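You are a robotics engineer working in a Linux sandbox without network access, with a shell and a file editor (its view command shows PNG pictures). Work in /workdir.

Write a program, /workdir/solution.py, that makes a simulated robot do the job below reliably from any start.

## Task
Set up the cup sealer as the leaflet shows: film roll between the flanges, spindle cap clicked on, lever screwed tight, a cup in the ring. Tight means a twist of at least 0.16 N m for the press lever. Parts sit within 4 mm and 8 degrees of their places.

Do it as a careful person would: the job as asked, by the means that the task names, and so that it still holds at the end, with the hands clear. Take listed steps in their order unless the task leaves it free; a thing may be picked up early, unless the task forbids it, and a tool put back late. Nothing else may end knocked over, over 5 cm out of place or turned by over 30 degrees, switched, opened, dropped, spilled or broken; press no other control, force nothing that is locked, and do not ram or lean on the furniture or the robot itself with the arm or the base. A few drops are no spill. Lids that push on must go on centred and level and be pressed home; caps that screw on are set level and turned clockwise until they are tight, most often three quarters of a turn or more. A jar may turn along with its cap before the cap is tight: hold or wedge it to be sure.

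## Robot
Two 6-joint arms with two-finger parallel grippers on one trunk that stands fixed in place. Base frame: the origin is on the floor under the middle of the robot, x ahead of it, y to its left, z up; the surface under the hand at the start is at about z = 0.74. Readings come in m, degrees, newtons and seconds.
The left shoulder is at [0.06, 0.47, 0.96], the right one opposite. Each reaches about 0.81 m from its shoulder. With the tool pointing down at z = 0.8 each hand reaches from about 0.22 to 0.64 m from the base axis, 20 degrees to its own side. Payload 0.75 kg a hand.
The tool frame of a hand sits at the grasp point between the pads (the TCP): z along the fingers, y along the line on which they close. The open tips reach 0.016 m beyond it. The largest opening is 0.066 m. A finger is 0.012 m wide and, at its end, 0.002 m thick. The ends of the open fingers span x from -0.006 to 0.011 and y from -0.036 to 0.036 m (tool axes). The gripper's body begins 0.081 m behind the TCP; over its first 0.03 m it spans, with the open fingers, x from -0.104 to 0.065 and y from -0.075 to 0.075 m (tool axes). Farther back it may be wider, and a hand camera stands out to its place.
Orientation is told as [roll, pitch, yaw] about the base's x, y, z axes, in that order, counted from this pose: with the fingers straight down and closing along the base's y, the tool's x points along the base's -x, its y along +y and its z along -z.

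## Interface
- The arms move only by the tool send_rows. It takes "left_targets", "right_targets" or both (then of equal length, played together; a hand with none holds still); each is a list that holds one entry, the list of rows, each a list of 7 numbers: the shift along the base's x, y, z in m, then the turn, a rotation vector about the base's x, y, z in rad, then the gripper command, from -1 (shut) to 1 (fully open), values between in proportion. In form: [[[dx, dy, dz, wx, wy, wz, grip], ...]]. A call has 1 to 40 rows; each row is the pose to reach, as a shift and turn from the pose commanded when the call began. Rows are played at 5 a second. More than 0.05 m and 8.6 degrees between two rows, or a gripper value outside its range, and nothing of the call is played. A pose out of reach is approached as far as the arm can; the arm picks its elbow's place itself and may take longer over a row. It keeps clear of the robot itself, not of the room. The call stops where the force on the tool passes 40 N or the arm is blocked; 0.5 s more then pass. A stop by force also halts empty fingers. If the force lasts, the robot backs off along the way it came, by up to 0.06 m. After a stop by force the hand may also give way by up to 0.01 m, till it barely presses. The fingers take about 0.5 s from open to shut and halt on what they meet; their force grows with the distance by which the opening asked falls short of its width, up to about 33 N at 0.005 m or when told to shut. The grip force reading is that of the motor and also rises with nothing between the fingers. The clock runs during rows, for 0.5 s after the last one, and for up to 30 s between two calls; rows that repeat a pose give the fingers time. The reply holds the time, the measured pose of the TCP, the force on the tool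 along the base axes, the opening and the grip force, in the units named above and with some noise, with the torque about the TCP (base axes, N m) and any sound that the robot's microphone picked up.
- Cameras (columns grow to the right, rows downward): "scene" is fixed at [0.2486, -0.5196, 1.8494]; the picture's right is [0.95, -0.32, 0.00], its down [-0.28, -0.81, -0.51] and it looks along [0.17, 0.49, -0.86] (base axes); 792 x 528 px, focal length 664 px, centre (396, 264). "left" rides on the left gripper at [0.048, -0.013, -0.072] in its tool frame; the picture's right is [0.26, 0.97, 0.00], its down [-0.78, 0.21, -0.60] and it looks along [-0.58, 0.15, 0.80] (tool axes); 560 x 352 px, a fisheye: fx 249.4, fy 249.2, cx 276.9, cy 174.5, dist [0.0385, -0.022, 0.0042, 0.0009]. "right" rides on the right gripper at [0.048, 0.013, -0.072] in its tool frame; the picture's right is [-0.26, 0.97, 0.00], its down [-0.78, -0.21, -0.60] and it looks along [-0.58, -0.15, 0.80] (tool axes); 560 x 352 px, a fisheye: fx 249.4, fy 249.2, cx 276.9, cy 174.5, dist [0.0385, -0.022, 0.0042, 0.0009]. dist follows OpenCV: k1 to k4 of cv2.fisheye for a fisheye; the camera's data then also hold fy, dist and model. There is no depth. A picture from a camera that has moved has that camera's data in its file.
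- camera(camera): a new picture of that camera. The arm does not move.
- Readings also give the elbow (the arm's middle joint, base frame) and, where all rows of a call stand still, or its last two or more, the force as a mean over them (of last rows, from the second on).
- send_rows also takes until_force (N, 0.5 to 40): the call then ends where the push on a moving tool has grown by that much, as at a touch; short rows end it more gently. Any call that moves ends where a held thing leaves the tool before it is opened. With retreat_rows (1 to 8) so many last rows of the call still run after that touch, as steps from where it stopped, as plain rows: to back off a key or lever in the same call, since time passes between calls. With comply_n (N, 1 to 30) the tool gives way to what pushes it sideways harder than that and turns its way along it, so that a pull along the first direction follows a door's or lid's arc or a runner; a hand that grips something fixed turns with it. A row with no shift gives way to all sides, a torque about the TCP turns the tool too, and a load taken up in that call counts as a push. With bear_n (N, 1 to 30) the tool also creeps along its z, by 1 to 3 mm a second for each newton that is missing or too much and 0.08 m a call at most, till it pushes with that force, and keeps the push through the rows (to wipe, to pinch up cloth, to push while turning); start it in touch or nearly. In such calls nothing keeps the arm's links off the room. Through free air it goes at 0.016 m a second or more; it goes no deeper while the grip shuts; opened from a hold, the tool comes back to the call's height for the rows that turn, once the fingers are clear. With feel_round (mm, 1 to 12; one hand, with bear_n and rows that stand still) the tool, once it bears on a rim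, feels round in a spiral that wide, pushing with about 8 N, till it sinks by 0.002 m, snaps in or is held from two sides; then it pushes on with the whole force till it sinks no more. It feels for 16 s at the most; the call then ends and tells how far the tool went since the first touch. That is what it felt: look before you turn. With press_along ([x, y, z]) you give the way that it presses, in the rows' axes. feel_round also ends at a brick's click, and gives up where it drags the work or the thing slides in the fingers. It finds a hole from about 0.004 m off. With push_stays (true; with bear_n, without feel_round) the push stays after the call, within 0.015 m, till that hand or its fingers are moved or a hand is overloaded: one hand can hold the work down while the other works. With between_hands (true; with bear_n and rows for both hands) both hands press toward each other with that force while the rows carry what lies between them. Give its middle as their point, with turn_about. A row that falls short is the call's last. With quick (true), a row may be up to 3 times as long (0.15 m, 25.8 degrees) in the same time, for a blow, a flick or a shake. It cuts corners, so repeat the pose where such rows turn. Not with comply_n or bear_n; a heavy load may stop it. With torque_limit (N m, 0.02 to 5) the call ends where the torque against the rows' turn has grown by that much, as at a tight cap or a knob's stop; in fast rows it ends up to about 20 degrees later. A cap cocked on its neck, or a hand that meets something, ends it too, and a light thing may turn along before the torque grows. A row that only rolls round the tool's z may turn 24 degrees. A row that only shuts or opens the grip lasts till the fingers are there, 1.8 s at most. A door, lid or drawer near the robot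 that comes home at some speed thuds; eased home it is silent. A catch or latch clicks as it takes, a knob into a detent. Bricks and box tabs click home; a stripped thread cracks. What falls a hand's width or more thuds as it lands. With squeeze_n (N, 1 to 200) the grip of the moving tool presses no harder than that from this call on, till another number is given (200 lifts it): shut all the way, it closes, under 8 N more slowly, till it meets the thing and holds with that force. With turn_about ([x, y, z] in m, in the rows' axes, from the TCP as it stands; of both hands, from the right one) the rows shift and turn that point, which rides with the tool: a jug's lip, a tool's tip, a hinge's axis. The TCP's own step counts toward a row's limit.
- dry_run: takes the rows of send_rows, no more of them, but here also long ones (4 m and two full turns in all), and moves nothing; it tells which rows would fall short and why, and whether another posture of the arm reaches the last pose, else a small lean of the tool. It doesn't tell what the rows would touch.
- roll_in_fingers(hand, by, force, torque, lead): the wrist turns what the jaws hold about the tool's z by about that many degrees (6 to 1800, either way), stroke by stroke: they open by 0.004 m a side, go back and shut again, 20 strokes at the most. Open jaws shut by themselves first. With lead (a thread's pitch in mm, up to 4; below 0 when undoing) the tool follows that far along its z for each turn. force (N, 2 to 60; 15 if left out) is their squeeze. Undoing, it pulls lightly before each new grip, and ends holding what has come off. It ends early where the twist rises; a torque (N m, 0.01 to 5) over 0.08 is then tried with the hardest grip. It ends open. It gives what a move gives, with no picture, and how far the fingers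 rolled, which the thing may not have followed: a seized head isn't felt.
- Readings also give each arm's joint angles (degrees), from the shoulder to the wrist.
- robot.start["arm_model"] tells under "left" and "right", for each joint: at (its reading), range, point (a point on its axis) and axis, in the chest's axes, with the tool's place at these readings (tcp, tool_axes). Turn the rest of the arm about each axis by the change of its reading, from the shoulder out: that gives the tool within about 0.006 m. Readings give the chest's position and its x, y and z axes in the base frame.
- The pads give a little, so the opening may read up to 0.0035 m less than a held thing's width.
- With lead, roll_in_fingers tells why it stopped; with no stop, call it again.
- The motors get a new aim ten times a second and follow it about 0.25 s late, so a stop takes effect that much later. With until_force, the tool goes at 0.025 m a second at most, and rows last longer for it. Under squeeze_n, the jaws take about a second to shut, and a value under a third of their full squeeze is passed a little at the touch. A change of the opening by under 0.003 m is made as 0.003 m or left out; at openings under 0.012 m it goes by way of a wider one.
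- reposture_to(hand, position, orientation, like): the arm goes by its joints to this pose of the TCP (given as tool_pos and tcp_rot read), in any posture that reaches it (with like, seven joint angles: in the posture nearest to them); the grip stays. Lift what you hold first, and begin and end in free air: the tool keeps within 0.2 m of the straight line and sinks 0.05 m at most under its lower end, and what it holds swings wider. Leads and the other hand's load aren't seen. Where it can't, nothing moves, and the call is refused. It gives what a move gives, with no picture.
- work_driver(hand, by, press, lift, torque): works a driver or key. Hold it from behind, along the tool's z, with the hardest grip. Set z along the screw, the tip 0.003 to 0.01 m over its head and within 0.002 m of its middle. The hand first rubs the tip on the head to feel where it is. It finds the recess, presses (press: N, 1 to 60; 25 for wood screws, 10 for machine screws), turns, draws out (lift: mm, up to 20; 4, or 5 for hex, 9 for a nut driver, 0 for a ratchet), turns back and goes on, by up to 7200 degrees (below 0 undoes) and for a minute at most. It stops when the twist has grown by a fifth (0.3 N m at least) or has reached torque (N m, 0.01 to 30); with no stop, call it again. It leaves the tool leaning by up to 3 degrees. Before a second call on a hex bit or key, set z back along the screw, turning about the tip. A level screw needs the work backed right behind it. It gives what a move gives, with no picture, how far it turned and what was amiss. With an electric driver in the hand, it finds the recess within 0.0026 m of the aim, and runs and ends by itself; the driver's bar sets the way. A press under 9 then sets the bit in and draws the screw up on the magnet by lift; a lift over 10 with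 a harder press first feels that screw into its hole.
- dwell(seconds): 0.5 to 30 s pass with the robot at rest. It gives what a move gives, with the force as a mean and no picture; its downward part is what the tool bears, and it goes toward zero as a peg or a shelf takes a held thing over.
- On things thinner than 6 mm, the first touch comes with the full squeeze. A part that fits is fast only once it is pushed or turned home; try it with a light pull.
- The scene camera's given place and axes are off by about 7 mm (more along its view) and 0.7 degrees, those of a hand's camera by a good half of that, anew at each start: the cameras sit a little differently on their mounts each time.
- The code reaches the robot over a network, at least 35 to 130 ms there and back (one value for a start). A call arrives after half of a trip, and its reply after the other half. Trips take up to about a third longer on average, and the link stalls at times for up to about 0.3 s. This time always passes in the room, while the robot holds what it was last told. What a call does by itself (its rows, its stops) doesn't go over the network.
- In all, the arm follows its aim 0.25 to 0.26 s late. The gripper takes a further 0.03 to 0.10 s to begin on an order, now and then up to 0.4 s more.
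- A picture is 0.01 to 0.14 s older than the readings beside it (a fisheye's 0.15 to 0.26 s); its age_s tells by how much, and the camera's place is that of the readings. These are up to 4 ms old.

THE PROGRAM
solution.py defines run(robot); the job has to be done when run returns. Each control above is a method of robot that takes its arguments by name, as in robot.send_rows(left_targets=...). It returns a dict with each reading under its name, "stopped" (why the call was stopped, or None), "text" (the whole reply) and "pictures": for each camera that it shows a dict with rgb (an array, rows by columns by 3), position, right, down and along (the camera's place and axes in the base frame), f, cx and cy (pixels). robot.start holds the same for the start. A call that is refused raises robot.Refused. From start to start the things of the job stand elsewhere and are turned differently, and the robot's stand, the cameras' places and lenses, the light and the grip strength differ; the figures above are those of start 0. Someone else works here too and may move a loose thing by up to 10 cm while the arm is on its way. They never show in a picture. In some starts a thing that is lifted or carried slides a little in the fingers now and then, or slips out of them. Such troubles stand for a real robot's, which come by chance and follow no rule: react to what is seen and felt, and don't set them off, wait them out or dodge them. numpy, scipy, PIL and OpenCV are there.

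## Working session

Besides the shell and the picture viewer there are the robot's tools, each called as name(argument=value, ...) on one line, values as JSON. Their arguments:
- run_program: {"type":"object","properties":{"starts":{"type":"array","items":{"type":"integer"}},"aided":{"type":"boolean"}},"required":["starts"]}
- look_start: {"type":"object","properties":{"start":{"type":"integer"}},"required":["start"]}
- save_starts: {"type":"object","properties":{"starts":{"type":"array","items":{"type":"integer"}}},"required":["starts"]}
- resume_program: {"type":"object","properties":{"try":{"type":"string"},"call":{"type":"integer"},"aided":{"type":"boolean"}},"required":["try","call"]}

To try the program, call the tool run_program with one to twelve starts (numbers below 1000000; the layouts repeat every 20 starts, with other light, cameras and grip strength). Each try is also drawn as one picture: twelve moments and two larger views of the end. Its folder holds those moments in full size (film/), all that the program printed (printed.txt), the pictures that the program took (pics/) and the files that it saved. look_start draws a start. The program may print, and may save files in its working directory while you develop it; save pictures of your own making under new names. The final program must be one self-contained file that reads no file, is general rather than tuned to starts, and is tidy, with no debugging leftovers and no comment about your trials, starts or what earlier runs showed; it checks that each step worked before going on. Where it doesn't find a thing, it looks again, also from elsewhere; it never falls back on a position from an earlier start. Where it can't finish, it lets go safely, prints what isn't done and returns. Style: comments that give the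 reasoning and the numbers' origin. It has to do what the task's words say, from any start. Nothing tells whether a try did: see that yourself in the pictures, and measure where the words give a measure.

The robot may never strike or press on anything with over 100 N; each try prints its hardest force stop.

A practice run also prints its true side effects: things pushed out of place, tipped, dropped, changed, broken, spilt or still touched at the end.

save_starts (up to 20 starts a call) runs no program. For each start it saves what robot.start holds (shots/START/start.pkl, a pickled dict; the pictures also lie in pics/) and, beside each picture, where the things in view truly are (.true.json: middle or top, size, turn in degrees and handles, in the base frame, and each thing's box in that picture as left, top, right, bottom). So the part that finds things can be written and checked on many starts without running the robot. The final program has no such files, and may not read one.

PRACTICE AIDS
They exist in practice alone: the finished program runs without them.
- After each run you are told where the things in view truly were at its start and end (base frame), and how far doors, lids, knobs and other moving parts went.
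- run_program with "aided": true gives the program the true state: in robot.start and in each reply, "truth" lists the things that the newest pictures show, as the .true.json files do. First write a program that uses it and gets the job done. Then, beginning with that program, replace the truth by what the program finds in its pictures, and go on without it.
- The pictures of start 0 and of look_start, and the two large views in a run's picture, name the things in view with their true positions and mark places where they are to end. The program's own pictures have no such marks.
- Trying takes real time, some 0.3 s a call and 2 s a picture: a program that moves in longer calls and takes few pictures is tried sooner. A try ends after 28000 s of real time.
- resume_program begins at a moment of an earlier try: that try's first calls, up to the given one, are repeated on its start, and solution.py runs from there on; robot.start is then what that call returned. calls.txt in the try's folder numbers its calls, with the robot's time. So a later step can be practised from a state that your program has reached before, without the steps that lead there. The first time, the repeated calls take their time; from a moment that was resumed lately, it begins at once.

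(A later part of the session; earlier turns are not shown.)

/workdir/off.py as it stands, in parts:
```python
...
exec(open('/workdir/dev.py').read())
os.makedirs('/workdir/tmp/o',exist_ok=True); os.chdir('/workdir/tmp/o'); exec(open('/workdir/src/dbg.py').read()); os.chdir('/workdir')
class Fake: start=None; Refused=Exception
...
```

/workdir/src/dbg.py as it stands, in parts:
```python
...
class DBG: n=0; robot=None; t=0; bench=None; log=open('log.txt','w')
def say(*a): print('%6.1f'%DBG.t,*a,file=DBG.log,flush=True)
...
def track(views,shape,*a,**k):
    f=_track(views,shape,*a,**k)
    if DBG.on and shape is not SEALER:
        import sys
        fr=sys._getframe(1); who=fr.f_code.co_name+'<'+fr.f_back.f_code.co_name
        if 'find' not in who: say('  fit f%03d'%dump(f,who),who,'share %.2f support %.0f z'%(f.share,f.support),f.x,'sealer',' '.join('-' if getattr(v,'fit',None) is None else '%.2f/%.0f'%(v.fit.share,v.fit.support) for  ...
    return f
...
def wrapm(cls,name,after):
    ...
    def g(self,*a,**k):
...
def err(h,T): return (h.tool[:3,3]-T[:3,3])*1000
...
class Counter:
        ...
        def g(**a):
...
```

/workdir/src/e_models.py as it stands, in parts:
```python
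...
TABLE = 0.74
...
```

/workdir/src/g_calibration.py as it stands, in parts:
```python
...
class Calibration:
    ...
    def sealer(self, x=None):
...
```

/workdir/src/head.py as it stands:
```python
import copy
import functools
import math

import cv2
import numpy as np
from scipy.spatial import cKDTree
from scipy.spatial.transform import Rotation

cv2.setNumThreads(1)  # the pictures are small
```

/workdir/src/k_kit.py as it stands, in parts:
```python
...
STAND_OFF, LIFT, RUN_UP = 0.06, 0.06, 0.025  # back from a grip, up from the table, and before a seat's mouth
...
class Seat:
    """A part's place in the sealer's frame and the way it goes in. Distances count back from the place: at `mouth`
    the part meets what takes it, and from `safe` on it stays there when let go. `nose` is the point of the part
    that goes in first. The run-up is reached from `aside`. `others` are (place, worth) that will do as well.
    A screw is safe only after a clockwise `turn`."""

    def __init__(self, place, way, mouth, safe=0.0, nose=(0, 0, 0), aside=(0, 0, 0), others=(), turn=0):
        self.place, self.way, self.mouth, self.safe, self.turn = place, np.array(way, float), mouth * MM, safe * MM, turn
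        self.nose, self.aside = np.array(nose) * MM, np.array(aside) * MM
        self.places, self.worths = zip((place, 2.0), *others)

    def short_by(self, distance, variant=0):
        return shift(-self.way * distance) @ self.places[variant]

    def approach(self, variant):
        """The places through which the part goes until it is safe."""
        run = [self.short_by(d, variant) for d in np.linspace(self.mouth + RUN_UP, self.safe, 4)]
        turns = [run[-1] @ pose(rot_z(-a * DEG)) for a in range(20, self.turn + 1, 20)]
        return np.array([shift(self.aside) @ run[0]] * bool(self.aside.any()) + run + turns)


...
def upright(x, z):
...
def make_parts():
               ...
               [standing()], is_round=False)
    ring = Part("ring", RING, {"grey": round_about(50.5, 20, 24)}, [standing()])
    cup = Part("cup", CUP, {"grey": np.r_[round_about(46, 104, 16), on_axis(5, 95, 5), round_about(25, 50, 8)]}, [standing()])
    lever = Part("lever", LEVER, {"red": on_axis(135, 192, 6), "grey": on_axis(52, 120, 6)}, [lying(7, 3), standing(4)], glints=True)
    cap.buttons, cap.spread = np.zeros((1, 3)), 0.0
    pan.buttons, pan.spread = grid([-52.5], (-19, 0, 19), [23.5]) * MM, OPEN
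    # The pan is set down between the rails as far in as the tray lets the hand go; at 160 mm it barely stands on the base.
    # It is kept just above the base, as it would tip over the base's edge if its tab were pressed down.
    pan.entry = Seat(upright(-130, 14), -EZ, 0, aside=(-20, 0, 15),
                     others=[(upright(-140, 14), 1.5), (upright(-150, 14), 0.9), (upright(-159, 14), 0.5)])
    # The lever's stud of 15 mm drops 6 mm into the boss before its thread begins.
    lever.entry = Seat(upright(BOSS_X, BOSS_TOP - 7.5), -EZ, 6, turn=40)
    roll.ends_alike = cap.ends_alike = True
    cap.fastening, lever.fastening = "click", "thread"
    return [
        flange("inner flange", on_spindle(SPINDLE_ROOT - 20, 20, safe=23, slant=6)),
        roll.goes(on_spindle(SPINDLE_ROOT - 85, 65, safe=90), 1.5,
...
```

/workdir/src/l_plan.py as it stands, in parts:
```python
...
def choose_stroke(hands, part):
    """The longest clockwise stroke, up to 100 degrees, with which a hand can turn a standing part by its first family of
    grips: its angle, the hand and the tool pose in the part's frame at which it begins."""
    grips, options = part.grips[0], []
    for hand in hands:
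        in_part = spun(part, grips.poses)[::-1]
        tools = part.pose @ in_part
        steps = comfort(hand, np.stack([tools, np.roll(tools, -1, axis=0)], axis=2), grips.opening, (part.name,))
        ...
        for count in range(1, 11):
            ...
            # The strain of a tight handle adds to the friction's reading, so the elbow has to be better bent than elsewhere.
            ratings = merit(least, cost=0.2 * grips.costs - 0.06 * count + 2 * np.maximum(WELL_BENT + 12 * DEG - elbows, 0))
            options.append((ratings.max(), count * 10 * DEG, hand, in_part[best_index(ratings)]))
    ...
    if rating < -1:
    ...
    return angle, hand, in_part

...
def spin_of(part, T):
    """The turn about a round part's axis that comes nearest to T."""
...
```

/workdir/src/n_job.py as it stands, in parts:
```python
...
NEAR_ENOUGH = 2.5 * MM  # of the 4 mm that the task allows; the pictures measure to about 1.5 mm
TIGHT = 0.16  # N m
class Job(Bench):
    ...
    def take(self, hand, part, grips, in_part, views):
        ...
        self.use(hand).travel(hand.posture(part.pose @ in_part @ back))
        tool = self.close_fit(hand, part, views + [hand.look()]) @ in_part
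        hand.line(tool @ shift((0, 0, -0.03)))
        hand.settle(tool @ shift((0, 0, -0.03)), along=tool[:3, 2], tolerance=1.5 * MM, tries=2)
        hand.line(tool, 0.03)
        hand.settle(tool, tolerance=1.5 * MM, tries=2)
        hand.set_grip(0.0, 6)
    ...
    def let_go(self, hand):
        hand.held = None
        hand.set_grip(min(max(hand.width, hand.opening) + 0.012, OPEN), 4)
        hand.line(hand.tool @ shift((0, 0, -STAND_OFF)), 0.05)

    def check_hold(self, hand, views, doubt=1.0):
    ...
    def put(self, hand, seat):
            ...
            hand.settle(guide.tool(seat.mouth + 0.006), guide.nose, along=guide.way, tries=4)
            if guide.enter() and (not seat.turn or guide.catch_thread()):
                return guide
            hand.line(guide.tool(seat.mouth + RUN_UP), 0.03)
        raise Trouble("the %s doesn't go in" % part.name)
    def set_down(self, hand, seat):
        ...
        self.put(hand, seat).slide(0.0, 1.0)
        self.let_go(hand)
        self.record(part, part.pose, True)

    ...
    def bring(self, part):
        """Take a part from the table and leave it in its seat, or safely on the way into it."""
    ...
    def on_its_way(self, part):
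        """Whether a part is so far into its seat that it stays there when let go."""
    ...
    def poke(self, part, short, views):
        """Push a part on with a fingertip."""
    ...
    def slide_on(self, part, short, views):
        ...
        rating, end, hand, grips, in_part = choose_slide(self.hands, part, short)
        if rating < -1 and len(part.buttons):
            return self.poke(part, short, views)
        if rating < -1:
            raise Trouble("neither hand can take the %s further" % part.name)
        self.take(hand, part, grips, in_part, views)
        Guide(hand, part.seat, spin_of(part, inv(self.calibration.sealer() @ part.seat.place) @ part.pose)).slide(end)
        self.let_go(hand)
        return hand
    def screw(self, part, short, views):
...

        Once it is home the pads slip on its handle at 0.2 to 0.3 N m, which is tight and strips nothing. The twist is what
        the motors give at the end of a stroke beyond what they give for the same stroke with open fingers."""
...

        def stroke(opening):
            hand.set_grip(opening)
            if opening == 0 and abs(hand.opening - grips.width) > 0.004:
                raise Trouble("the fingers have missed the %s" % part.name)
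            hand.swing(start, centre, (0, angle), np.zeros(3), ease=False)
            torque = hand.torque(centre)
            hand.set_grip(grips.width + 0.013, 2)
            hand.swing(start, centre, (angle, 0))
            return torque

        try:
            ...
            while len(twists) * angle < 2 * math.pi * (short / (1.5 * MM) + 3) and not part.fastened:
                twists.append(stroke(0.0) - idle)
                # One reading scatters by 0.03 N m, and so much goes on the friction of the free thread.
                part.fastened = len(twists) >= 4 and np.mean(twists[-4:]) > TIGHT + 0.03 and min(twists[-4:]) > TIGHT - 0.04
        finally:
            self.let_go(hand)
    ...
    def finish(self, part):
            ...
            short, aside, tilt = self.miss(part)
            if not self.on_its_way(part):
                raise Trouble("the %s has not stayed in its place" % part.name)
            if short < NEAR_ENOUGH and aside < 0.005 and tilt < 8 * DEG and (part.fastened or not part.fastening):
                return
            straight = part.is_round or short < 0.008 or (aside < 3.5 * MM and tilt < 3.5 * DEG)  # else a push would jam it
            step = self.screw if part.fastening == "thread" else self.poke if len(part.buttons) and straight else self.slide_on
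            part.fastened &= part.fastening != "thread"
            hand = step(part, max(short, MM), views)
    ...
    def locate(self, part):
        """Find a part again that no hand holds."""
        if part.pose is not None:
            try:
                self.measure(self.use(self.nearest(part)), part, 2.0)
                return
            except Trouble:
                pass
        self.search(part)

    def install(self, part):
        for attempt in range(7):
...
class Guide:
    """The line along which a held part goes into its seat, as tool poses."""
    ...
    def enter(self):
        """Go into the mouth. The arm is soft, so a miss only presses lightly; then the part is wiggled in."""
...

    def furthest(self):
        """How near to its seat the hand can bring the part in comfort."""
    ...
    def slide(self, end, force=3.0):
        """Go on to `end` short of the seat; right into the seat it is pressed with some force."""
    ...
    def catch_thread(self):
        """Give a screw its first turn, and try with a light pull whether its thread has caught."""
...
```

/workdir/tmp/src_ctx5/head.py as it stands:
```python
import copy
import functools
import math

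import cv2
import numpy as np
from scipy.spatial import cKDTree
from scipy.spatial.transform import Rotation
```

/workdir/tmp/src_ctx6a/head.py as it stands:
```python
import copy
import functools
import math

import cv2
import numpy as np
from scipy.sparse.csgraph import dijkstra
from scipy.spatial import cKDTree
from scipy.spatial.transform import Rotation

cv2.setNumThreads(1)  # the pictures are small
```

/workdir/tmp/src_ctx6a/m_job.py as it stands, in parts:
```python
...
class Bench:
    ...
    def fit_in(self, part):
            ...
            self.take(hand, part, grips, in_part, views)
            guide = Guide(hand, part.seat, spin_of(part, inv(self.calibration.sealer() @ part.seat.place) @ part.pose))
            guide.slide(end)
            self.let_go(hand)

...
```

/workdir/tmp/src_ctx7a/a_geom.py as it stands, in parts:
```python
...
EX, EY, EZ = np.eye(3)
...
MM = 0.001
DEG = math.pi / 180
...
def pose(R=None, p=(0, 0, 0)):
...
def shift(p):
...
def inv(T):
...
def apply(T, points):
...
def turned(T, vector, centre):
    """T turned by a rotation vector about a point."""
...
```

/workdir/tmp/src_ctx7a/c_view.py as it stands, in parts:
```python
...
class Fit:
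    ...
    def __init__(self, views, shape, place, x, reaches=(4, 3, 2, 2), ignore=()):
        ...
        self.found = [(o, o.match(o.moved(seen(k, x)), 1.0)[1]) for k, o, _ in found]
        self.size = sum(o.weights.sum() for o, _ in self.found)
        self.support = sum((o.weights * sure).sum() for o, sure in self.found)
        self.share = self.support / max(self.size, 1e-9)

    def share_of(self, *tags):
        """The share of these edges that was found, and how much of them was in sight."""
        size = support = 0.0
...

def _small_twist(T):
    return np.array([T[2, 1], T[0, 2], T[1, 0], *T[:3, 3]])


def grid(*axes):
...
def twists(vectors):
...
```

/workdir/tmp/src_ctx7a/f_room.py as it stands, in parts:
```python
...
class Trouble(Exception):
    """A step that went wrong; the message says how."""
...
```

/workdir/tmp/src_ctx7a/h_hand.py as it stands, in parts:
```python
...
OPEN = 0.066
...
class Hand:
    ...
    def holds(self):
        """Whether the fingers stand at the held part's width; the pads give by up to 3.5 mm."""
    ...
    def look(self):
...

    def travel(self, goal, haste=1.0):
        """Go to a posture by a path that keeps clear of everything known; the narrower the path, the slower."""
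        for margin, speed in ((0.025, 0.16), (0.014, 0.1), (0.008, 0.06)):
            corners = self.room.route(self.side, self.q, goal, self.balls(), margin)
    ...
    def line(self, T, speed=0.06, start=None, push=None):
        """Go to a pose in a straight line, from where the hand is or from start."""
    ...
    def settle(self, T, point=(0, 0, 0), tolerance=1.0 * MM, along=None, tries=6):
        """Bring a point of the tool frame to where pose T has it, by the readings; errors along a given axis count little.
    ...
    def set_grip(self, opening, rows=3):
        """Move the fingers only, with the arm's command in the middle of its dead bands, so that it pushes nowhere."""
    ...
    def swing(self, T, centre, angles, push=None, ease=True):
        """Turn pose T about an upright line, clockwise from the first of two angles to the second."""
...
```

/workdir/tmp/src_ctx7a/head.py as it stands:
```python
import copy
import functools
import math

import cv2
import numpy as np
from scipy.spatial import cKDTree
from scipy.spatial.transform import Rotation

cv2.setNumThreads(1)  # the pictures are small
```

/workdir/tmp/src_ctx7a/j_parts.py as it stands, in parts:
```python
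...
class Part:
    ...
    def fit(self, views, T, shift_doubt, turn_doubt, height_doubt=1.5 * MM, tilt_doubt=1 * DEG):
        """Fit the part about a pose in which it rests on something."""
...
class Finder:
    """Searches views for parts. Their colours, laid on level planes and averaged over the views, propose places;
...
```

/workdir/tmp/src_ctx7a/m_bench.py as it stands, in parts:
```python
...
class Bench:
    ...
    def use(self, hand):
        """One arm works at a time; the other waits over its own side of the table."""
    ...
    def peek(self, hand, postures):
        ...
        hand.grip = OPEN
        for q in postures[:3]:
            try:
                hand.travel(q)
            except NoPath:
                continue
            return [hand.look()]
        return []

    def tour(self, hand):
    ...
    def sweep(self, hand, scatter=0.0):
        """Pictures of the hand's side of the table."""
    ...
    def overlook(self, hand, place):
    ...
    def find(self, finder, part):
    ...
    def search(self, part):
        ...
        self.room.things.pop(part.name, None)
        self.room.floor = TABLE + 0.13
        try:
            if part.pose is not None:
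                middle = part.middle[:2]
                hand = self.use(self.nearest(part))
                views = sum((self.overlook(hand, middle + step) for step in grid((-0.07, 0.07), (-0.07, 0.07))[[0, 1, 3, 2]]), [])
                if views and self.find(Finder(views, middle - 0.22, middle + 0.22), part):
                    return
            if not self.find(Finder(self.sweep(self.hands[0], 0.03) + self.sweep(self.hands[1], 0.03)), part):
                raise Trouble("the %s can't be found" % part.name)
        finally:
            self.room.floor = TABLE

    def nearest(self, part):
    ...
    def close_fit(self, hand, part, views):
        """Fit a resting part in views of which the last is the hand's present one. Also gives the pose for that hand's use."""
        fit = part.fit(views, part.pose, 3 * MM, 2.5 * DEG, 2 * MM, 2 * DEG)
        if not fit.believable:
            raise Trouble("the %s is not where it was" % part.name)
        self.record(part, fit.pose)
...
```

```bash
cd /workdir && python3 - <<'E'
def sub(f,a,b,n=1):
    s=open(f).read(); assert s.count(a)>=1,(f,a); open(f,'w').write(s.replace(a,b) if n==0 else s.replace(a,b,n))
J='src/n_job.py'
sub(J,'''        hand.held = None
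        hand.set_grip(min(max(hand.width, hand.opening) + 0.012, OPEN), 4)
        hand.line(''','''        """Open the fingers if they are shut on something, and draw them back."""
        if hand.grip == 0 and hand.opening > 0.7 * MM:
            hand.set_grip(0.0)  # what is still pressed would spring away
            hand.set_grip(min(max(hand.width, hand.opening) + 0.012, OPEN), 4)
        hand.held = None
        hand.line(''')
sub(J,'''                    hand.line(hand.tool @ shift((0, 0, -STAND_OFF)), 0.05)
            elif not''','''                    self.let_go(hand)
            elif not''')
sub(J,'''        tool = self.close_fit(hand, part, views + [hand.look()]) @ in_part
        hand.line(tool @ shift((0, 0, -0.03)))
        hand.settle(tool @ shift((0, 0, -0.03)), along=tool[:3, 2], tolerance=1.5 * MM, tries=2)
        hand.line(tool, 0.03)
''','''        views = views + [hand.look()]
        tool = self.close_fit(hand, part, views) @ in_part
        hand.line(tool @ shift((0, 0, -0.025)))
        hand.settle(tool @ shift((0, 0, -0.025)), along=tool[:3, 2], tolerance=1.5 * MM, tries=2)
        tool = self.close_fit(hand, part, views + [hand.look()]) @ in_part  # it may have been moved meanwhile
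        hand.line(tool, 0.03)
''')
sub(J,'''            if guide.enter() and (not seat.turn or guide.catch_thread()):
                return guide
''','''            if seat.railed:
                return guide.tuck(0.0)
            if guide.enter() and (not seat.turn or guide.catch_thread()):
                return guide
''')
sub(J,'''        Guide(hand, part.seat, spin_of(part, inv(self.calibration.sealer() @ part.seat.place) @ part.pose)).slide(end)
''','''        guide = Guide(hand, part.seat, spin_of(part, inv(self.calibration.sealer() @ part.seat.place) @ part.pose))
        (guide.tuck(guide.short) if part.entry.railed else guide).slide(end)
''')
sub(J,'''        if rating < -1 and len(part.buttons):
            return self.poke(part, short, views)
''','')
sub(J,'''            if short < NEAR_ENOUGH and aside < 0.005 and tilt < 8 * DEG and (part.fastened or not part.fastening):
                return
            straight = part.is_round or short < 0.008 or (aside < 3.5 * MM and tilt < 3.5 * DEG)  # else a push would jam it
            step = self.screw if part.fastening == "thread" else self.poke if len(part.buttons) and straight else self.slide_on
''','''            # With one side on a rail, the pan is 4 mm up and tilted by 5 degrees; a push would take it over the stop.
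            crooked = aside > 3.3 * MM and tilt > 3 * DEG if part.entry.railed else aside > 0.005 or tilt > 8 * DEG
            if short < NEAR_ENOUGH and not crooked and (part.fastened or not part.fastening):
                return
            step = self.screw if part.fastening == "thread" else self.poke if len(part.buttons) and not crooked else self.slide_on
''')
sub(J,'''    def furthest(self):''','''    def tuck(self, short):
        """Lower a part between rails that leave it only 1.5 mm a side: one side goes down well inside its rail and is
        pushed against it, and then the other side follows."""
        hand, level = self.hand, self.tool(short)
        origin, across = (level @ self.part.in_hand)[:3, 3], (level @ self.part.in_hand)[:3, 1]
        across = across * (-1 if self.part.pose[2, 1] > 0 else 1)  # toward the side that is lower already

        def at(aside, roll):
            return shift(aside * across + 0.05 * math.sin(roll) * EZ) @ turned(level, roll * np.cross(EZ, across), origin)

        hand.line(at(-4 * MM, 7 * DEG), 0.02)
        hand.settle(at(-4 * MM, 7 * DEG), apply(inv(level), origin), tries=2)
        hand.line(at(3.5 * MM, 7 * DEG), 0.01, at(-4 * MM, 7 * DEG), across)
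        hand.line(at(3.5 * MM, 0), 0.015, at(3.5 * MM, 7 * DEG), across)
        return self

    def furthest(self):''')
sub(J,'''        """Find a part again that no hand holds."""
        if part.pose is not None:
''','''        """Find a part again that no hand holds. On the table it is sought from high up, as it may now stand anywhere."""
        if part.pose is not None and self.on_its_way(part):
''')
sub(J,'''                if not self.on_its_way(part):
                    self.bring(part)''','''                if not self.on_its_way(part) or any(hand.held for hand in self.hands):
                    self.bring(part)''') if 0 else None
sub(J,'''        def stroke(opening):
            hand.set_grip(opening)
            if opening == 0 and abs(hand.opening - grips.width) > 0.004:
                raise Trouble("the fingers have missed the %s" % part.name)
            hand.swing(start, centre, (0, angle), np.zeros(3), ease=False)
            torque = hand.torque(centre)
            hand.set_grip(grips.width + 0.013, 2)
            hand.swing(start, centre, (angle, 0))
            return torque
''','''        def stroke(opening, share=1.0):
            hand.set_grip(opening)
            if opening == 0 and abs(hand.opening - grips.width) > 0.004:
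                raise Trouble("the fingers have missed the %s" % part.name)
            hand.swing(start, centre, (0, share * angle), np.zeros(3), ease=False)
            torque = hand.torque(centre)
            hand.set_grip(grips.width + 0.013, 2)
            hand.swing(start, centre, (share * angle, 0))
            return torque
''')
sub(J,'''                twists.append(stroke(0.0) - idle)
                # One reading scatters by 0.03 N m, and so much goes on the friction of the free thread.
                part.fastened = len(twists) >= 4 and np.mean(twists[-4:]) > TIGHT + 0.03 and min(twists[-4:]) > TIGHT - 0.04
''','''                # The pads catch on the handle's ribs by turns, so hard strokes are ended at different places.
                hard = twists and twists[-1] > 0.6 * TIGHT
                twists.append(stroke(0.0, 1 - 0.12 * hard * (len(twists) % 4)) - idle)
                part.fastened = sum(twist > TIGHT + 0.05 for twist in twists[-8:]) >= 3  # a reading scatters by 0.03 N m
'''.replace("hard = twists and twists[-1] > 0.6 * TIGHT","hard = max(twists[-2:], default=0) > 0.6 * TIGHT"))
sub(J,"the pads slip on its handle at 0.2 to 0.3 N m","the pads slip on its handle at 0.2 to 0.4 N m")
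sub('src/l_plan.py','- 0.06 * count + 2 *','- 0.35 * math.log(count) + 2 *')
K='src/k_kit.py'
sub(K,'''    A screw is safe only after a clockwise `turn`."""''','''    A screw is safe only after a clockwise `turn`. A `railed` place lies between two rails."""''')
sub(K,'others=(), turn=0):','others=(), turn=0, railed=False):')
sub(K,'self.nose, self.aside = np.array(nose) * MM, np.array(aside) * MM','self.nose, self.aside, self.railed = np.array(nose) * MM, np.array(aside) * MM, railed')
sub(K,'Seat(upright(-130, 14), -EZ, 0, aside=(-20, 0, 15),','Seat(upright(-130, 14), -EZ, 8, aside=(-20, 0, 12), railed=True,')
M='src/m_bench.py'
sub(M,'''        self.room.floor = TABLE + 0.13
        try:
            if part.pose is not None:
                middle = part.middle[:2]
                hand = self.use(self.nearest(part))
                views = sum((self.overlook(hand, middle + step) for step in grid((-0.07, 0.07), (-0.07, 0.07))[[0, 1, 3, 2]]), [])
                if views and self.find(Finder(views, middle - 0.22, middle + 0.22), part):
                    return
            if not self.find(Finder(self.sweep(self.hands[0], 0.03) + self.sweep(self.hands[1], 0.03)), part):
                raise Trouble("the %s can't be found" % part.name)
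        finally:
            self.room.floor = TABLE
''','''        if part.pose is not None:
            middle = part.middle[:2]
            hand = self.use(self.nearest(part))
            views = sum((self.overlook(hand, middle + step) for step in grid((-0.07, 0.07), (-0.07, 0.07))[[0, 1, 3, 2]]), [])
            if views and self.find(Finder(views, middle - 0.22, middle + 0.22), part):
                return
        if not self.find(Finder(self.sweep(self.hands[0], 0.03) + self.sweep(self.hands[1], 0.03)), part):
            raise Trouble("the %s can't be found" % part.name)
''')
sub(M,'''        for q in postures[:3]:
            try:
                hand.travel(q)
            except NoPath:
                continue
            return [hand.look()]
        return []
''','''        for narrow in (False, True):
            for q in postures[:1] if narrow else postures[:40:8]:
                try:
                    hand.travel(q, narrow=narrow)
                except NoPath:
                    continue
                return [hand.look()]
        return []
''')
sub(M,'''        if not fit.believable:
            raise Trouble("the %s is not where it was" % part.name)''','''        if not fit.believable or fit.supports[-1] < 0.25 * fit.sizes[-1] - 5:
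            raise Trouble("the %s is not where it was" % part.name)''')
sub('src/h_hand.py','''    def travel(self, goal, haste=1.0):''','''    def travel(self, goal, haste=1.0, narrow=True):''')
sub('src/h_hand.py','''in ((0.025, 0.16), (0.014, 0.1), (0.008, 0.06)):''','''in ((0.025, 0.16), (0.02, 0.13), (0.014, 0.08), (0.008, 0.04))[:4 if narrow else 1]:''')
sub('src/c_view.py','''        self.size = sum(o.weights.sum() for o, _ in self.found)
        self.support = sum((o.weights * sure).sum() for o, sure in self.found)
        self.share = self.support / max(self.size, 1e-9)
''','''        self.sizes, self.supports = np.zeros((2, len(views)))  # how much edge each view should show, and does show
        for (k, _, _), (outline, sure) in zip(found, self.found):
            self.sizes[k], self.supports[k] = outline.weights.sum(), outline.weights @ sure
        self.support = self.supports.sum()
        self.share = self.support / max(self.sizes.sum(), 1e-9)
''')
s=open('src/c_view.py').read(); i=s.index('\n    def share_of'); j=s.index('\n\ndef _small_twist'); open('src/c_view.py','w').write(s[:i]+s[j:])
sub('src/dbg.py',"'share %.2f support %.0f z'%(f.share,f.support)","'share %.2f (%.2f) support %.0f z'%(f.share,f.supports[-1]/max(f.sizes[-1],1),f.support)")
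open('src/dbg.py','a').write('''
wrapm(Room,'route',lambda room,r,side,a,b,balls,m: m<0.024 and say('  ROUTE margin',m,r and len(r)))
wrapm(Guide,'tuck',lambda g,r,s: say(' tuck',err(g.hand,g.tool(s))))
''')
E
grep -n "share_of\|\.size\b" src/[a-z]_*.py; sed -n '/^class Fit/,/^def _small/p' src/c_view.py | tail -14
```

```text
                    pull = pull + J.T @ (w * gap)
                x += np.linalg.solve(information, pull)
        self.x, self.pose, self.surprise = x[:size], place(x[:size]), float(x @ x)
        self.covariance = np.linalg.inv(information)[:size, :size]
        self.seen = [seen(k, x) for k in range(len(views))]  # the pose as each view has it
        self.found = [(o, o.match(o.moved(seen(k, x)), 1.0)[1]) for k, o, _ in found]
        self.sizes, self.supports = np.zeros((2, len(views)))  # how much edge each view should show, and does show
        for (k, _, _), (outline, sure) in zip(found, self.found):
            self.sizes[k], self.supports[k] = outline.weights.sum(), outline.weights @ sure
        self.support = self.supports.sum()
        self.share = self.support / max(self.sizes.sum(), 1e-9)


def _small_twist(T):
```

```bash
cd /workdir && ls && wc -l src/*.py && cat build.sh
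```

```text
__pycache__
ba0.py
build.sh
chk.py
data.py
dev.py
finger_fit.py
fm.py
kin.py
lg.sh
modelfit.py
mont.py
off.py
partfit.py
pics
plantest.py
prof.py
runs
sealer_fit.py
sealer_fit2.py
shots
solution.py
src
start0
t.py
t2.py
t3.py
tmp
why.py
   103 src/a_geom.py
   161 src/b_shape.py
    86 src/base0.py
   271 src/c_view.py
    82 src/d_arm.py
   118 src/dbg.py
   146 src/e_models.py
    23 src/exp1.py
    62 src/exp2.py
    33 src/exp3.py
    31 src/exp4.py
    62 src/exp5.py
    42 src/exp6.py
    46 src/exp7.py
    20 src/exp8.py
   107 src/f_room.py
    76 src/g_calibration.py
   295 src/h_hand.py
    11 src/head.py
    40 src/i_scene.py
   190 src/j_parts.py
   123 src/k_kit.py
   178 src/l_plan.py
   144 src/m_bench.py
   409 src/n_job.py
    15 src/try1.py
  2874 total
#!/bin/bash
# build.sh [extra files]: solution.py = modules + extras
cd /workdir; cat src/head.py src/[a-z]_*.py "$@" > solution.py; python3 -m py_compile solution.py
```

```bash
cd /workdir && cat src/n_job.py
```

```text
# ---------------------------------------------------------------- picking, placing and fastening

NEAR_ENOUGH = 2.5 * MM  # of the 4 mm that the task allows; the pictures measure to about 1.5 mm
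TIGHT = 0.16  # N m


class Job(Bench):
    """The steps that bring a part from the table into its seat."""

    # -- picking

    def take(self, hand, part, grips, in_part, views):
        """Grip a part that has just been seen in these views."""
        back = shift((0, 0, -STAND_OFF))
        hand.grip = grips.opening
        self.use(hand).travel(hand.posture(part.pose @ in_part @ back))
        views = views + [hand.look()]
        tool = self.close_fit(hand, part, views) @ in_part
        hand.line(tool @ shift((0, 0, -0.025)))
        hand.settle(tool @ shift((0, 0, -0.025)), along=tool[:3, 2], tolerance=1.5 * MM, tries=2)
        tool = self.close_fit(hand, part, views + [hand.look()]) @ in_part  # it may have been moved meanwhile
        hand.line(tool, 0.03)
        hand.settle(tool, tolerance=1.5 * MM, tries=2)
        hand.set_grip(0.0, 6)
        hand.held, hand.width, part.in_hand = part, grips.width, inv(in_part)
        part.in_hand[[0, 2], 3] += apply(inv(hand.tool), tool[:3, 3])[[0, 2]]
        if not hand.holds():
            raise Trouble("the fingers closed to %.0f mm on the %s" % (hand.opening / MM, part.name))

    def let_go(self, hand):
        """Open the fingers if they are shut on something, and draw them back."""
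        if hand.grip == 0 and hand.opening > 0.7 * MM:
            hand.set_grip(0.0)  # what is still pressed would spring away
            hand.set_grip(min(max(hand.width, hand.opening) + 0.012, OPEN), 4)
        hand.held = None
        hand.line(hand.tool @ shift((0, 0, -STAND_OFF)), 0.05)

    def check_hold(self, hand, views, doubt=1.0):
        """Find how the held part sits in the fingers. The pictures are true to the sealer, so what the hand's own
        readings err by is taken up here too."""
        part, tool, carried = hand.held, hand.tool, []
        if not hand.holds():
            raise Trouble("the %s has slipped out of the fingers" % part.name)
        for view in views:
            # The hand may have moved since a picture was taken; the picture moves with it.
            move = tool @ inv(self.calibration.tool(hand.side, view.read[hand.side]))
            carried.append(copy.copy(view))
            carried[-1].pose = move @ view.pose
            carried[-1].blockers = {name: (shape, move @ T) for name, (shape, T) in view.blockers.items()}
        # Flat pads leave it free to slide along them and to turn about the line on which they close.
        spread = np.diag([1.5 * DEG, 3 * DEG * doubt, 1.5 * DEG, 2.5 * MM * doubt, 1.2 * MM, 2.5 * MM * doubt])
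        fit = track(carried, part.shape, tool, spread, part.in_hand, (part.name,))
        if fit.share < 0.45 and doubt == 1 and self.check_hold(hand, views, 3.0):
            return True
        if fit.share < (0.35 if doubt == 1 else 0.5) or fit.support < 15:
            return False
        part.in_hand = inv(tool) @ fit.pose
        hand.announce()
        return True

    def watch(self, hand, target):
        """Have the idle hand look at the held part from two sides, and then make way."""
        views = [hand.look()]
        for _ in range(2):
            views += self.side_view(hand.other, hand.held, [unit(target - v.pose[:3, 3]) for v in views[1:]], target)
        self.use(hand)
        if not self.check_hold(hand, views):
            raise Trouble("the %s is not in the fingers as it was" % hand.held.name)

    def pick(self, part, seat):
        rating, hand, grips, in_part = choose_grip(self.hands, part, seat)
        if rating > -1:
            views = self.side_view(self.use(hand), part, [(part.pose @ in_part @ hand.mount)[:3, 2]]) or [hand.look()]
            self.close_fit(hand, part, views)
            rating, hand, grips, in_part = choose_grip([hand], part, seat)
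        if rating < -1:
            raise Trouble("no grip serves for the %s" % part.name)
        self.take(hand, part, grips, in_part, views)
        part.origin = part.pose
        hand.friction.doubt(0.2 * DEG)
        hand.line(shift(EZ * LIFT) @ hand.tool, 0.04)
        self.check_hold(hand, [hand.look()])
        return hand

    # -- placing

    def put(self, hand, seat):
        """Put the held part in the mouth of a seat; gives the guide along which it goes on."""
        part = hand.held
        ratings = rate_placing(hand, part, seat, spun(part, inv(part.in_hand)[None]), hand.width)[..., 0]
        variant, k = best_index(ratings)
        if ratings[variant, k] < -0.2:
            raise Trouble("held like this, the %s can't be put in" % part.name)
        guide = Guide(hand, seat, spun(part, np.eye(4)[None])[k, 0], variant)
        self.use(hand).travel(hand.posture(shift(self.calibration.sealer()[:3, :3] @ seat.aside) @ guide.tool(seat.mouth + RUN_UP)))
        for attempt in range(3):
            self.watch(hand, apply(part.pose, seat.nose))
            if seat.aside.any():
                hand.line(guide.tool(seat.mouth + RUN_UP), 0.04)
            hand.line(guide.tool(seat.mouth + 0.006), 0.03)
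            hand.settle(guide.tool(seat.mouth + 0.006), guide.nose, along=guide.way, tries=4)
            if seat.railed:
                return guide.tuck(0.0)
            if guide.enter() and (not seat.turn or guide.catch_thread()):
                return guide
            hand.line(guide.tool(seat.mouth + RUN_UP), 0.03)
        raise Trouble("the %s doesn't go in" % part.name)

    def set_down(self, hand, seat):
        part = hand.held
        self.put(hand, seat).slide(0.0, 1.0)
        self.let_go(hand)
        self.record(part, part.pose, True)

    def turn_round(self, part):
        """Set a part down again, turned so that a grip serves for putting it in."""
        trial, places, back = copy.copy(part), [], inv(self.calibration.sealer())
        for x, y, yaw in grid((-0.04, 0, 0.04, 0.08), (-0.04, 0, 0.04), np.arange(60, 301, 30) * DEG):
            trial.pose = shift((x, y, 0)) @ turned(part.pose, yaw * EZ, part.middle)
            points = apply(trial.pose, part.shape.balls[:, :3]) + 0.02 * EZ
            if self.room.distance(np.r_[points, points - 0.012 * EZ], (part.name, "furniture"), -1).min() > 0.015:
                places.append((back @ trial.pose, min(1.0, choose_grip(self.hands, trial, part.entry)[0]) - 2 * math.hypot(x, y)))
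        places = sorted((place for place in places if place[1] > 0), key=lambda place: -place[1])[:12]
        if not places:
            raise Trouble("no grip serves for the %s, however it lies" % part.name)
        seat = Seat(places[0][0], -EZ, 0, others=places[1:])
        self.set_down(self.pick(part, seat), seat)

    def bring(self, part):
        """Take a part from the table and leave it in its seat, or safely on the way into it."""
        hand = next((hand for hand in self.hands if hand.held is part), None)
        if hand is None:
            if not part.is_round and choose_grip(self.hands, part, part.entry)[0] < 0.3:
                self.turn_round(part)
            hand = self.pick(part, part.entry)
        guide = self.put(hand, part.entry)
        if part.fastening != "thread":
            if part.entry is not part.seat:
                guide = Guide(hand, part.seat, np.eye(4))
            guide.slide(guide.furthest())
        self.let_go(hand)

    # -- bringing it home

    def miss(self, part):
        """How far a part is short of its seat, how far aside of the way into it, and by what angle it is tilted."""
        sealer = self.calibration.sealer()
        place, way = sealer @ part.seat.place, sealer[:3, :3] @ part.seat.way
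        miss = apply(place, part.centre) - part.middle
        tilt = math.acos(min(1.0, abs(place[:3, 2] @ part.pose[:3, 2]))) if part.is_round else apart(place, part.pose)[1]
        return miss @ way, norm(miss - way * (miss @ way)), tilt

    def on_its_way(self, part):
        """Whether a part is so far into its seat that it stays there when let go."""
        short, aside, tilt = self.miss(part)
        return -0.008 < short < part.seat.safe + 0.006 and aside < 0.012 and tilt < 15 * DEG

    def measure(self, hand, part, doubt=1.0):
        """Fit a part that is on its way in the hand's present picture and one from aside; gives these views."""
        views = [hand.look()]
        for _ in range(3):
            views += self.side_view(hand, part, [unit(part.middle - view.pose[:3, 3]) for view in views])
            fit = part.fit(views, part.pose, *np.array([3 * MM, 3 * DEG, 3 * MM, 3 * DEG]) * doubt)
            if fit.believable:
                self.record(part, fit.pose)
                return views
            doubt = 2.5
        raise Trouble("the %s isn't seen where it was put" % part.name)

    def poke(self, part, short, views):
        """Push a part on with a fingertip."""
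        poke = max((Poke(hand, part, short) for hand in self.hands), key=lambda poke: poke.merit)
        if poke.merit < -1:
            raise Trouble("neither hand can push the %s further" % part.name)
        hand, planned = self.use(poke.hand), part.pose
        hand.set_grip(part.spread)
        before, back = shift(-Poke.GAP * poke.way), shift((0, 0, -STAND_OFF))
        hand.travel(hand.posture(before @ poke.path[0] @ back))
        change = shift(apply(self.close_fit(hand, part, views + [hand.look()]), part.centre) - apply(planned, part.centre))
        path = [change @ T for T in poke.path]
        hand.line(before @ path[0], 0.04)
        hand.settle(before @ path[0], tolerance=1.5 * MM, tries=2)
        hand.trace([before @ path[0]] + [between(a, b, share) for a, b in zip([before @ path[0]] + path, path) for share in (0.5, 1)], poke.way)
        if poke.end == 0:
            press_home(hand, part, path[-1], poke.way, 39)
        self.record(part, shift((short - poke.end) * poke.way) @ part.pose)
        hand.line(before @ path[-1], 0.03)
        hand.line(before @ path[-1] @ back, 0.04)
        return hand

    def slide_on(self, part, short, views):
        """Take a part further by a new grip."""
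        rating, end, hand, grips, in_part = choose_slide(self.hands, part, short)
        if rating < -1:
            raise Trouble("neither hand can take the %s further" % part.name)
        self.take(hand, part, grips, in_part, views)
        guide = Guide(hand, part.seat, spin_of(part, inv(self.calibration.sealer() @ part.seat.place) @ part.pose))
        (guide.tuck(guide.short) if part.entry.railed else guide).slide(end)
        self.let_go(hand)
        return hand

    def screw(self, part, short, views):
        """Turn the lever in by strokes from the side, as no hand reaches it from above.

        Once it is home the pads slip on its handle at 0.2 to 0.4 N m, which is tight and strips nothing. The twist is what
        the motors give at the end of a stroke beyond what they give for the same stroke with open fingers."""
        angle, hand, in_part = choose_stroke(self.hands, part)
        grips = part.grips[0]
        self.take(hand, part, grips, in_part, views)
        start, centre = hand.tool, part.middle
        hand.held = None  # the boss bears it

        def stroke(opening, share=1.0):
            hand.set_grip(opening)
            if opening == 0 and abs(hand.opening - grips.width) > 0.004:
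                raise Trouble("the fingers have missed the %s" % part.name)
            hand.swing(start, centre, (0, share * angle), np.zeros(3), ease=False)
            torque = hand.torque(centre)
            hand.set_grip(grips.width + 0.013, 2)
            hand.swing(start, centre, (share * angle, 0))
            return torque

        try:
            idle, twists = np.mean([stroke(grips.width + 0.013) for _ in range(4)]), []
            # Its pitch is 1.5 mm; three more turns allow for slip and for the doubt in `short`.
            while len(twists) * angle < 2 * math.pi * (short / (1.5 * MM) + 3) and not part.fastened:
                # The pads catch on the handle's ribs by turns, so hard strokes are ended at different places.
                hard = max(twists[-2:], default=0) > 0.6 * TIGHT
                twists.append(stroke(0.0, 1 - 0.12 * hard * (len(twists) % 4)) - idle)
                part.fastened = sum(twist > TIGHT + 0.05 for twist in twists[-8:]) >= 3  # a reading scatters by 0.03 N m
        finally:
            self.let_go(hand)
        self.record(part, self.calibration.sealer() @ part.seat.short_by(0))
        return hand

    def finish(self, part):
        """Bring home a part that is on its way, until the pictures show it there."""
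        hand = next((hand for hand in self.hands if not hand.parked()), self.nearest(part))
        for _ in range(6):
            views = self.measure(hand, part)
            short, aside, tilt = self.miss(part)
            if not self.on_its_way(part):
                raise Trouble("the %s has not stayed in its place" % part.name)
            # With one side on a rail, the pan is 4 mm up and tilted by 5 degrees; a push would take it over the stop.
            crooked = aside > 3.3 * MM and tilt > 3 * DEG if part.entry.railed else aside > 0.005 or tilt > 8 * DEG
            if short < NEAR_ENOUGH and not crooked and (part.fastened or not part.fastening):
                return
            step = self.screw if part.fastening == "thread" else self.poke if len(part.buttons) and not crooked else self.slide_on
            part.fastened &= part.fastening != "thread"
            hand = step(part, max(short, MM), views)
        raise Trouble("the %s doesn't come home" % part.name)

    # -- after a trouble

    def free_hands(self, put_back):
        """Let go of what is lost or safe. A part that is still carried is drawn clear and, if so told, put back."""
        for hand in self.hands:
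            part = hand.held
            if part is None:
                if self.room.gaps(hand.side, hand.q, hand.balls())[0] < 0.015:
                    self.let_go(hand)
            elif not hand.holds() or self.on_its_way(part) or part.origin is None or apart(part.origin, part.pose)[0] < 0.01:
                self.let_go(hand)
            else:
                short, aside, _ = self.miss(part)
                if aside < 0.015 and short < part.seat.mouth + RUN_UP:
                    way = self.calibration.sealer()[:3, :3] @ part.seat.way
                    hand.line(shift(way * (short - part.seat.mouth - RUN_UP)) @ hand.tool, 0.03)
                if put_back:
                    self.set_down(hand, Seat(inv(self.calibration.sealer()) @ part.origin, -EZ, 0))

    def locate(self, part):
        """Find a part again that no hand holds. On the table it is sought from high up, as it may now stand anywhere."""
        if part.pose is not None and self.on_its_way(part):
            try:
                self.measure(self.use(self.nearest(part)), part, 2.0)
                return
            except Trouble:
                pass
        self.search(part)

    def install(self, part):
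        for attempt in range(7):
            try:
                if attempt:
                    self.free_hands(put_back=attempt % 2 == 0)
                if (attempt or part.pose is None) and all(hand.held is None for hand in self.hands):
                    self.locate(part)
                if not self.on_its_way(part):
                    self.bring(part)
                return self.finish(part)
            except Trouble as trouble:
                print("%s: %s" % (part.name, trouble))
        raise Trouble("giving up on the %s" % part.name)

    def clear_away(self):
        """Leave nothing in the fingers and both hands well clear."""
        for _ in range(3):
            try:
                self.free_hands(put_back=True)
                for hand in self.hands:
                    self.use(hand)
                return
            except Trouble as trouble:
                print("clearing away: %s" % trouble)


def press_home(hand, part, tool, way, most):
    """Press a part that has arrived lightly or, if it clicks, harder and harder until that is heard."""
    if part.fastening != "click":
        return hand.trace([shift(2 * MM * way) @ tool] * 4, 2.5 * way)
    for force in range(6, most + 1, 3):
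        part.fastened |= any("snap" in sound or "click" in sound for sound in hand.sounds)
        if part.fastened or (hand.tool[:3, 3] - tool[:3, 3]) @ way > 0.005:  # beyond its seat, the fingers are slipping
            break
        hand.trace([tool] * 5, force * way)
    part.fastened |= any("snap" in sound or "click" in sound for sound in hand.sounds)


class Guide:
    """The line along which a held part goes into its seat, as tool poses."""

    def __init__(self, hand, seat, spin, variant=0):
        self.hand, self.part, self.seat, self.spin, self.variant = hand, hand.held, seat, spin, variant

    def tool(self, short):
        return self.hand.calibration.sealer() @ self.seat.short_by(short, self.variant) @ self.spin @ inv(self.part.in_hand)

    @property
    def way(self):
        return self.hand.calibration.sealer()[:3, :3] @ self.seat.way

    @property
    def nose(self):
        return apply(self.part.in_hand, self.seat.nose)

    @property
    def short(self):
        return (apply(self.tool(0), self.nose) - apply(self.hand.tool, self.nose)) @ self.way

    def enter(self):
        """Go into the mouth. The arm is soft, so a miss only presses lightly; then the part is wiggled in."""
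        hand, mouth = self.hand, self.seat.mouth
        depth = min(mouth, 0.01)
        hand.line(self.tool(mouth - depth), 0.015, push=np.zeros(3))
        for radius in (2 * MM, 4 * MM, 6 * MM, None):
            if mouth == 0 or self.short < mouth - 0.55 * depth:
                return True
            if radius:
                hand.wiggle(self.tool(mouth - 0.6 * depth), self.nose, self.way, radius, 2.0)
        return False

    def tuck(self, short):
        """Lower a part between rails that leave it only 1.5 mm a side: one side goes down well inside its rail and is
        pushed against it, and then the other side follows."""
        hand, level = self.hand, self.tool(short)
        origin, across = (level @ self.part.in_hand)[:3, 3], (level @ self.part.in_hand)[:3, 1]
        across = across * (-1 if self.part.pose[2, 1] > 0 else 1)  # toward the side that is lower already

        def at(aside, roll):
            return shift(aside * across + 0.05 * math.sin(roll) * EZ) @ turned(level, roll * np.cross(EZ, across), origin)

        hand.line(at(-4 * MM, 7 * DEG), 0.02)
        hand.settle(at(-4 * MM, 7 * DEG), apply(inv(level), origin), tries=2)
        hand.line(at(3.5 * MM, 7 * DEG), 0.01, at(-4 * MM, 7 * DEG), across)
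        hand.line(at(3.5 * MM, 0), 0.015, at(3.5 * MM, 7 * DEG), across)
        return self

    def furthest(self):
        """How near to its seat the hand can bring the part in comfort."""
        safe = min(self.seat.safe, self.short)
        for end in np.arange(0, safe, 0.006):
            places = np.array([self.tool(d) for d in np.linspace(safe, end, 4)]) @ self.part.in_hand
            if rate_moving(self.hand, self.part, places, inv(self.part.in_hand)[None], self.hand.width)[0] > 0.5:
                return end
        return max(safe, 0.0)

    def slide(self, end, force=3.0):
        """Go on to `end` short of the seat; right into the seat it is pressed with some force."""
        hand = self.hand
        hand.sounds.clear()
        hand.line(self.tool(end), 0.04, self.tool(self.short), self.way * (force if end == 0 else 0.5))
        if self.seat is self.part.seat and self.part.fastening == "click" and self.short < 0.006:
            return press_home(hand, self.part, self.tool(0), self.way, 21)  # the pads slip at about 20 N
        for factor in (1, 2):
            if self.short > end + 3 * MM:
                hand.wiggle(self.tool(end), self.nose, self.way, 2 * MM, factor * force)

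    def catch_thread(self):
        """Give a screw its first turn, and try with a light pull whether its thread has caught."""
        hand, start, centre, angle = self.hand, self.tool(self.short), self.part.middle, self.seat.turn * DEG
        hand.swing(start, centre, (0, angle), 2.0 * self.way)
        pressed = hand.tool
        hand.line(shift(-0.006 * self.way) @ pressed, 0.015, pressed, -0.5 * self.way)
        return (pressed[:3, 3] - hand.tool[:3, 3]) @ self.way < 0.003


def run(robot):
    job = Job(robot)
    left = list(job.parts)
    try:
        job.survey()
        while left:
            job.install(left[0])
            print("done: %s" % left.pop(0).name)
    except Trouble as trouble:
        print("%s; not done: %s" % (trouble, ", ".join(part.name for part in left)))
    job.clear_away()
```

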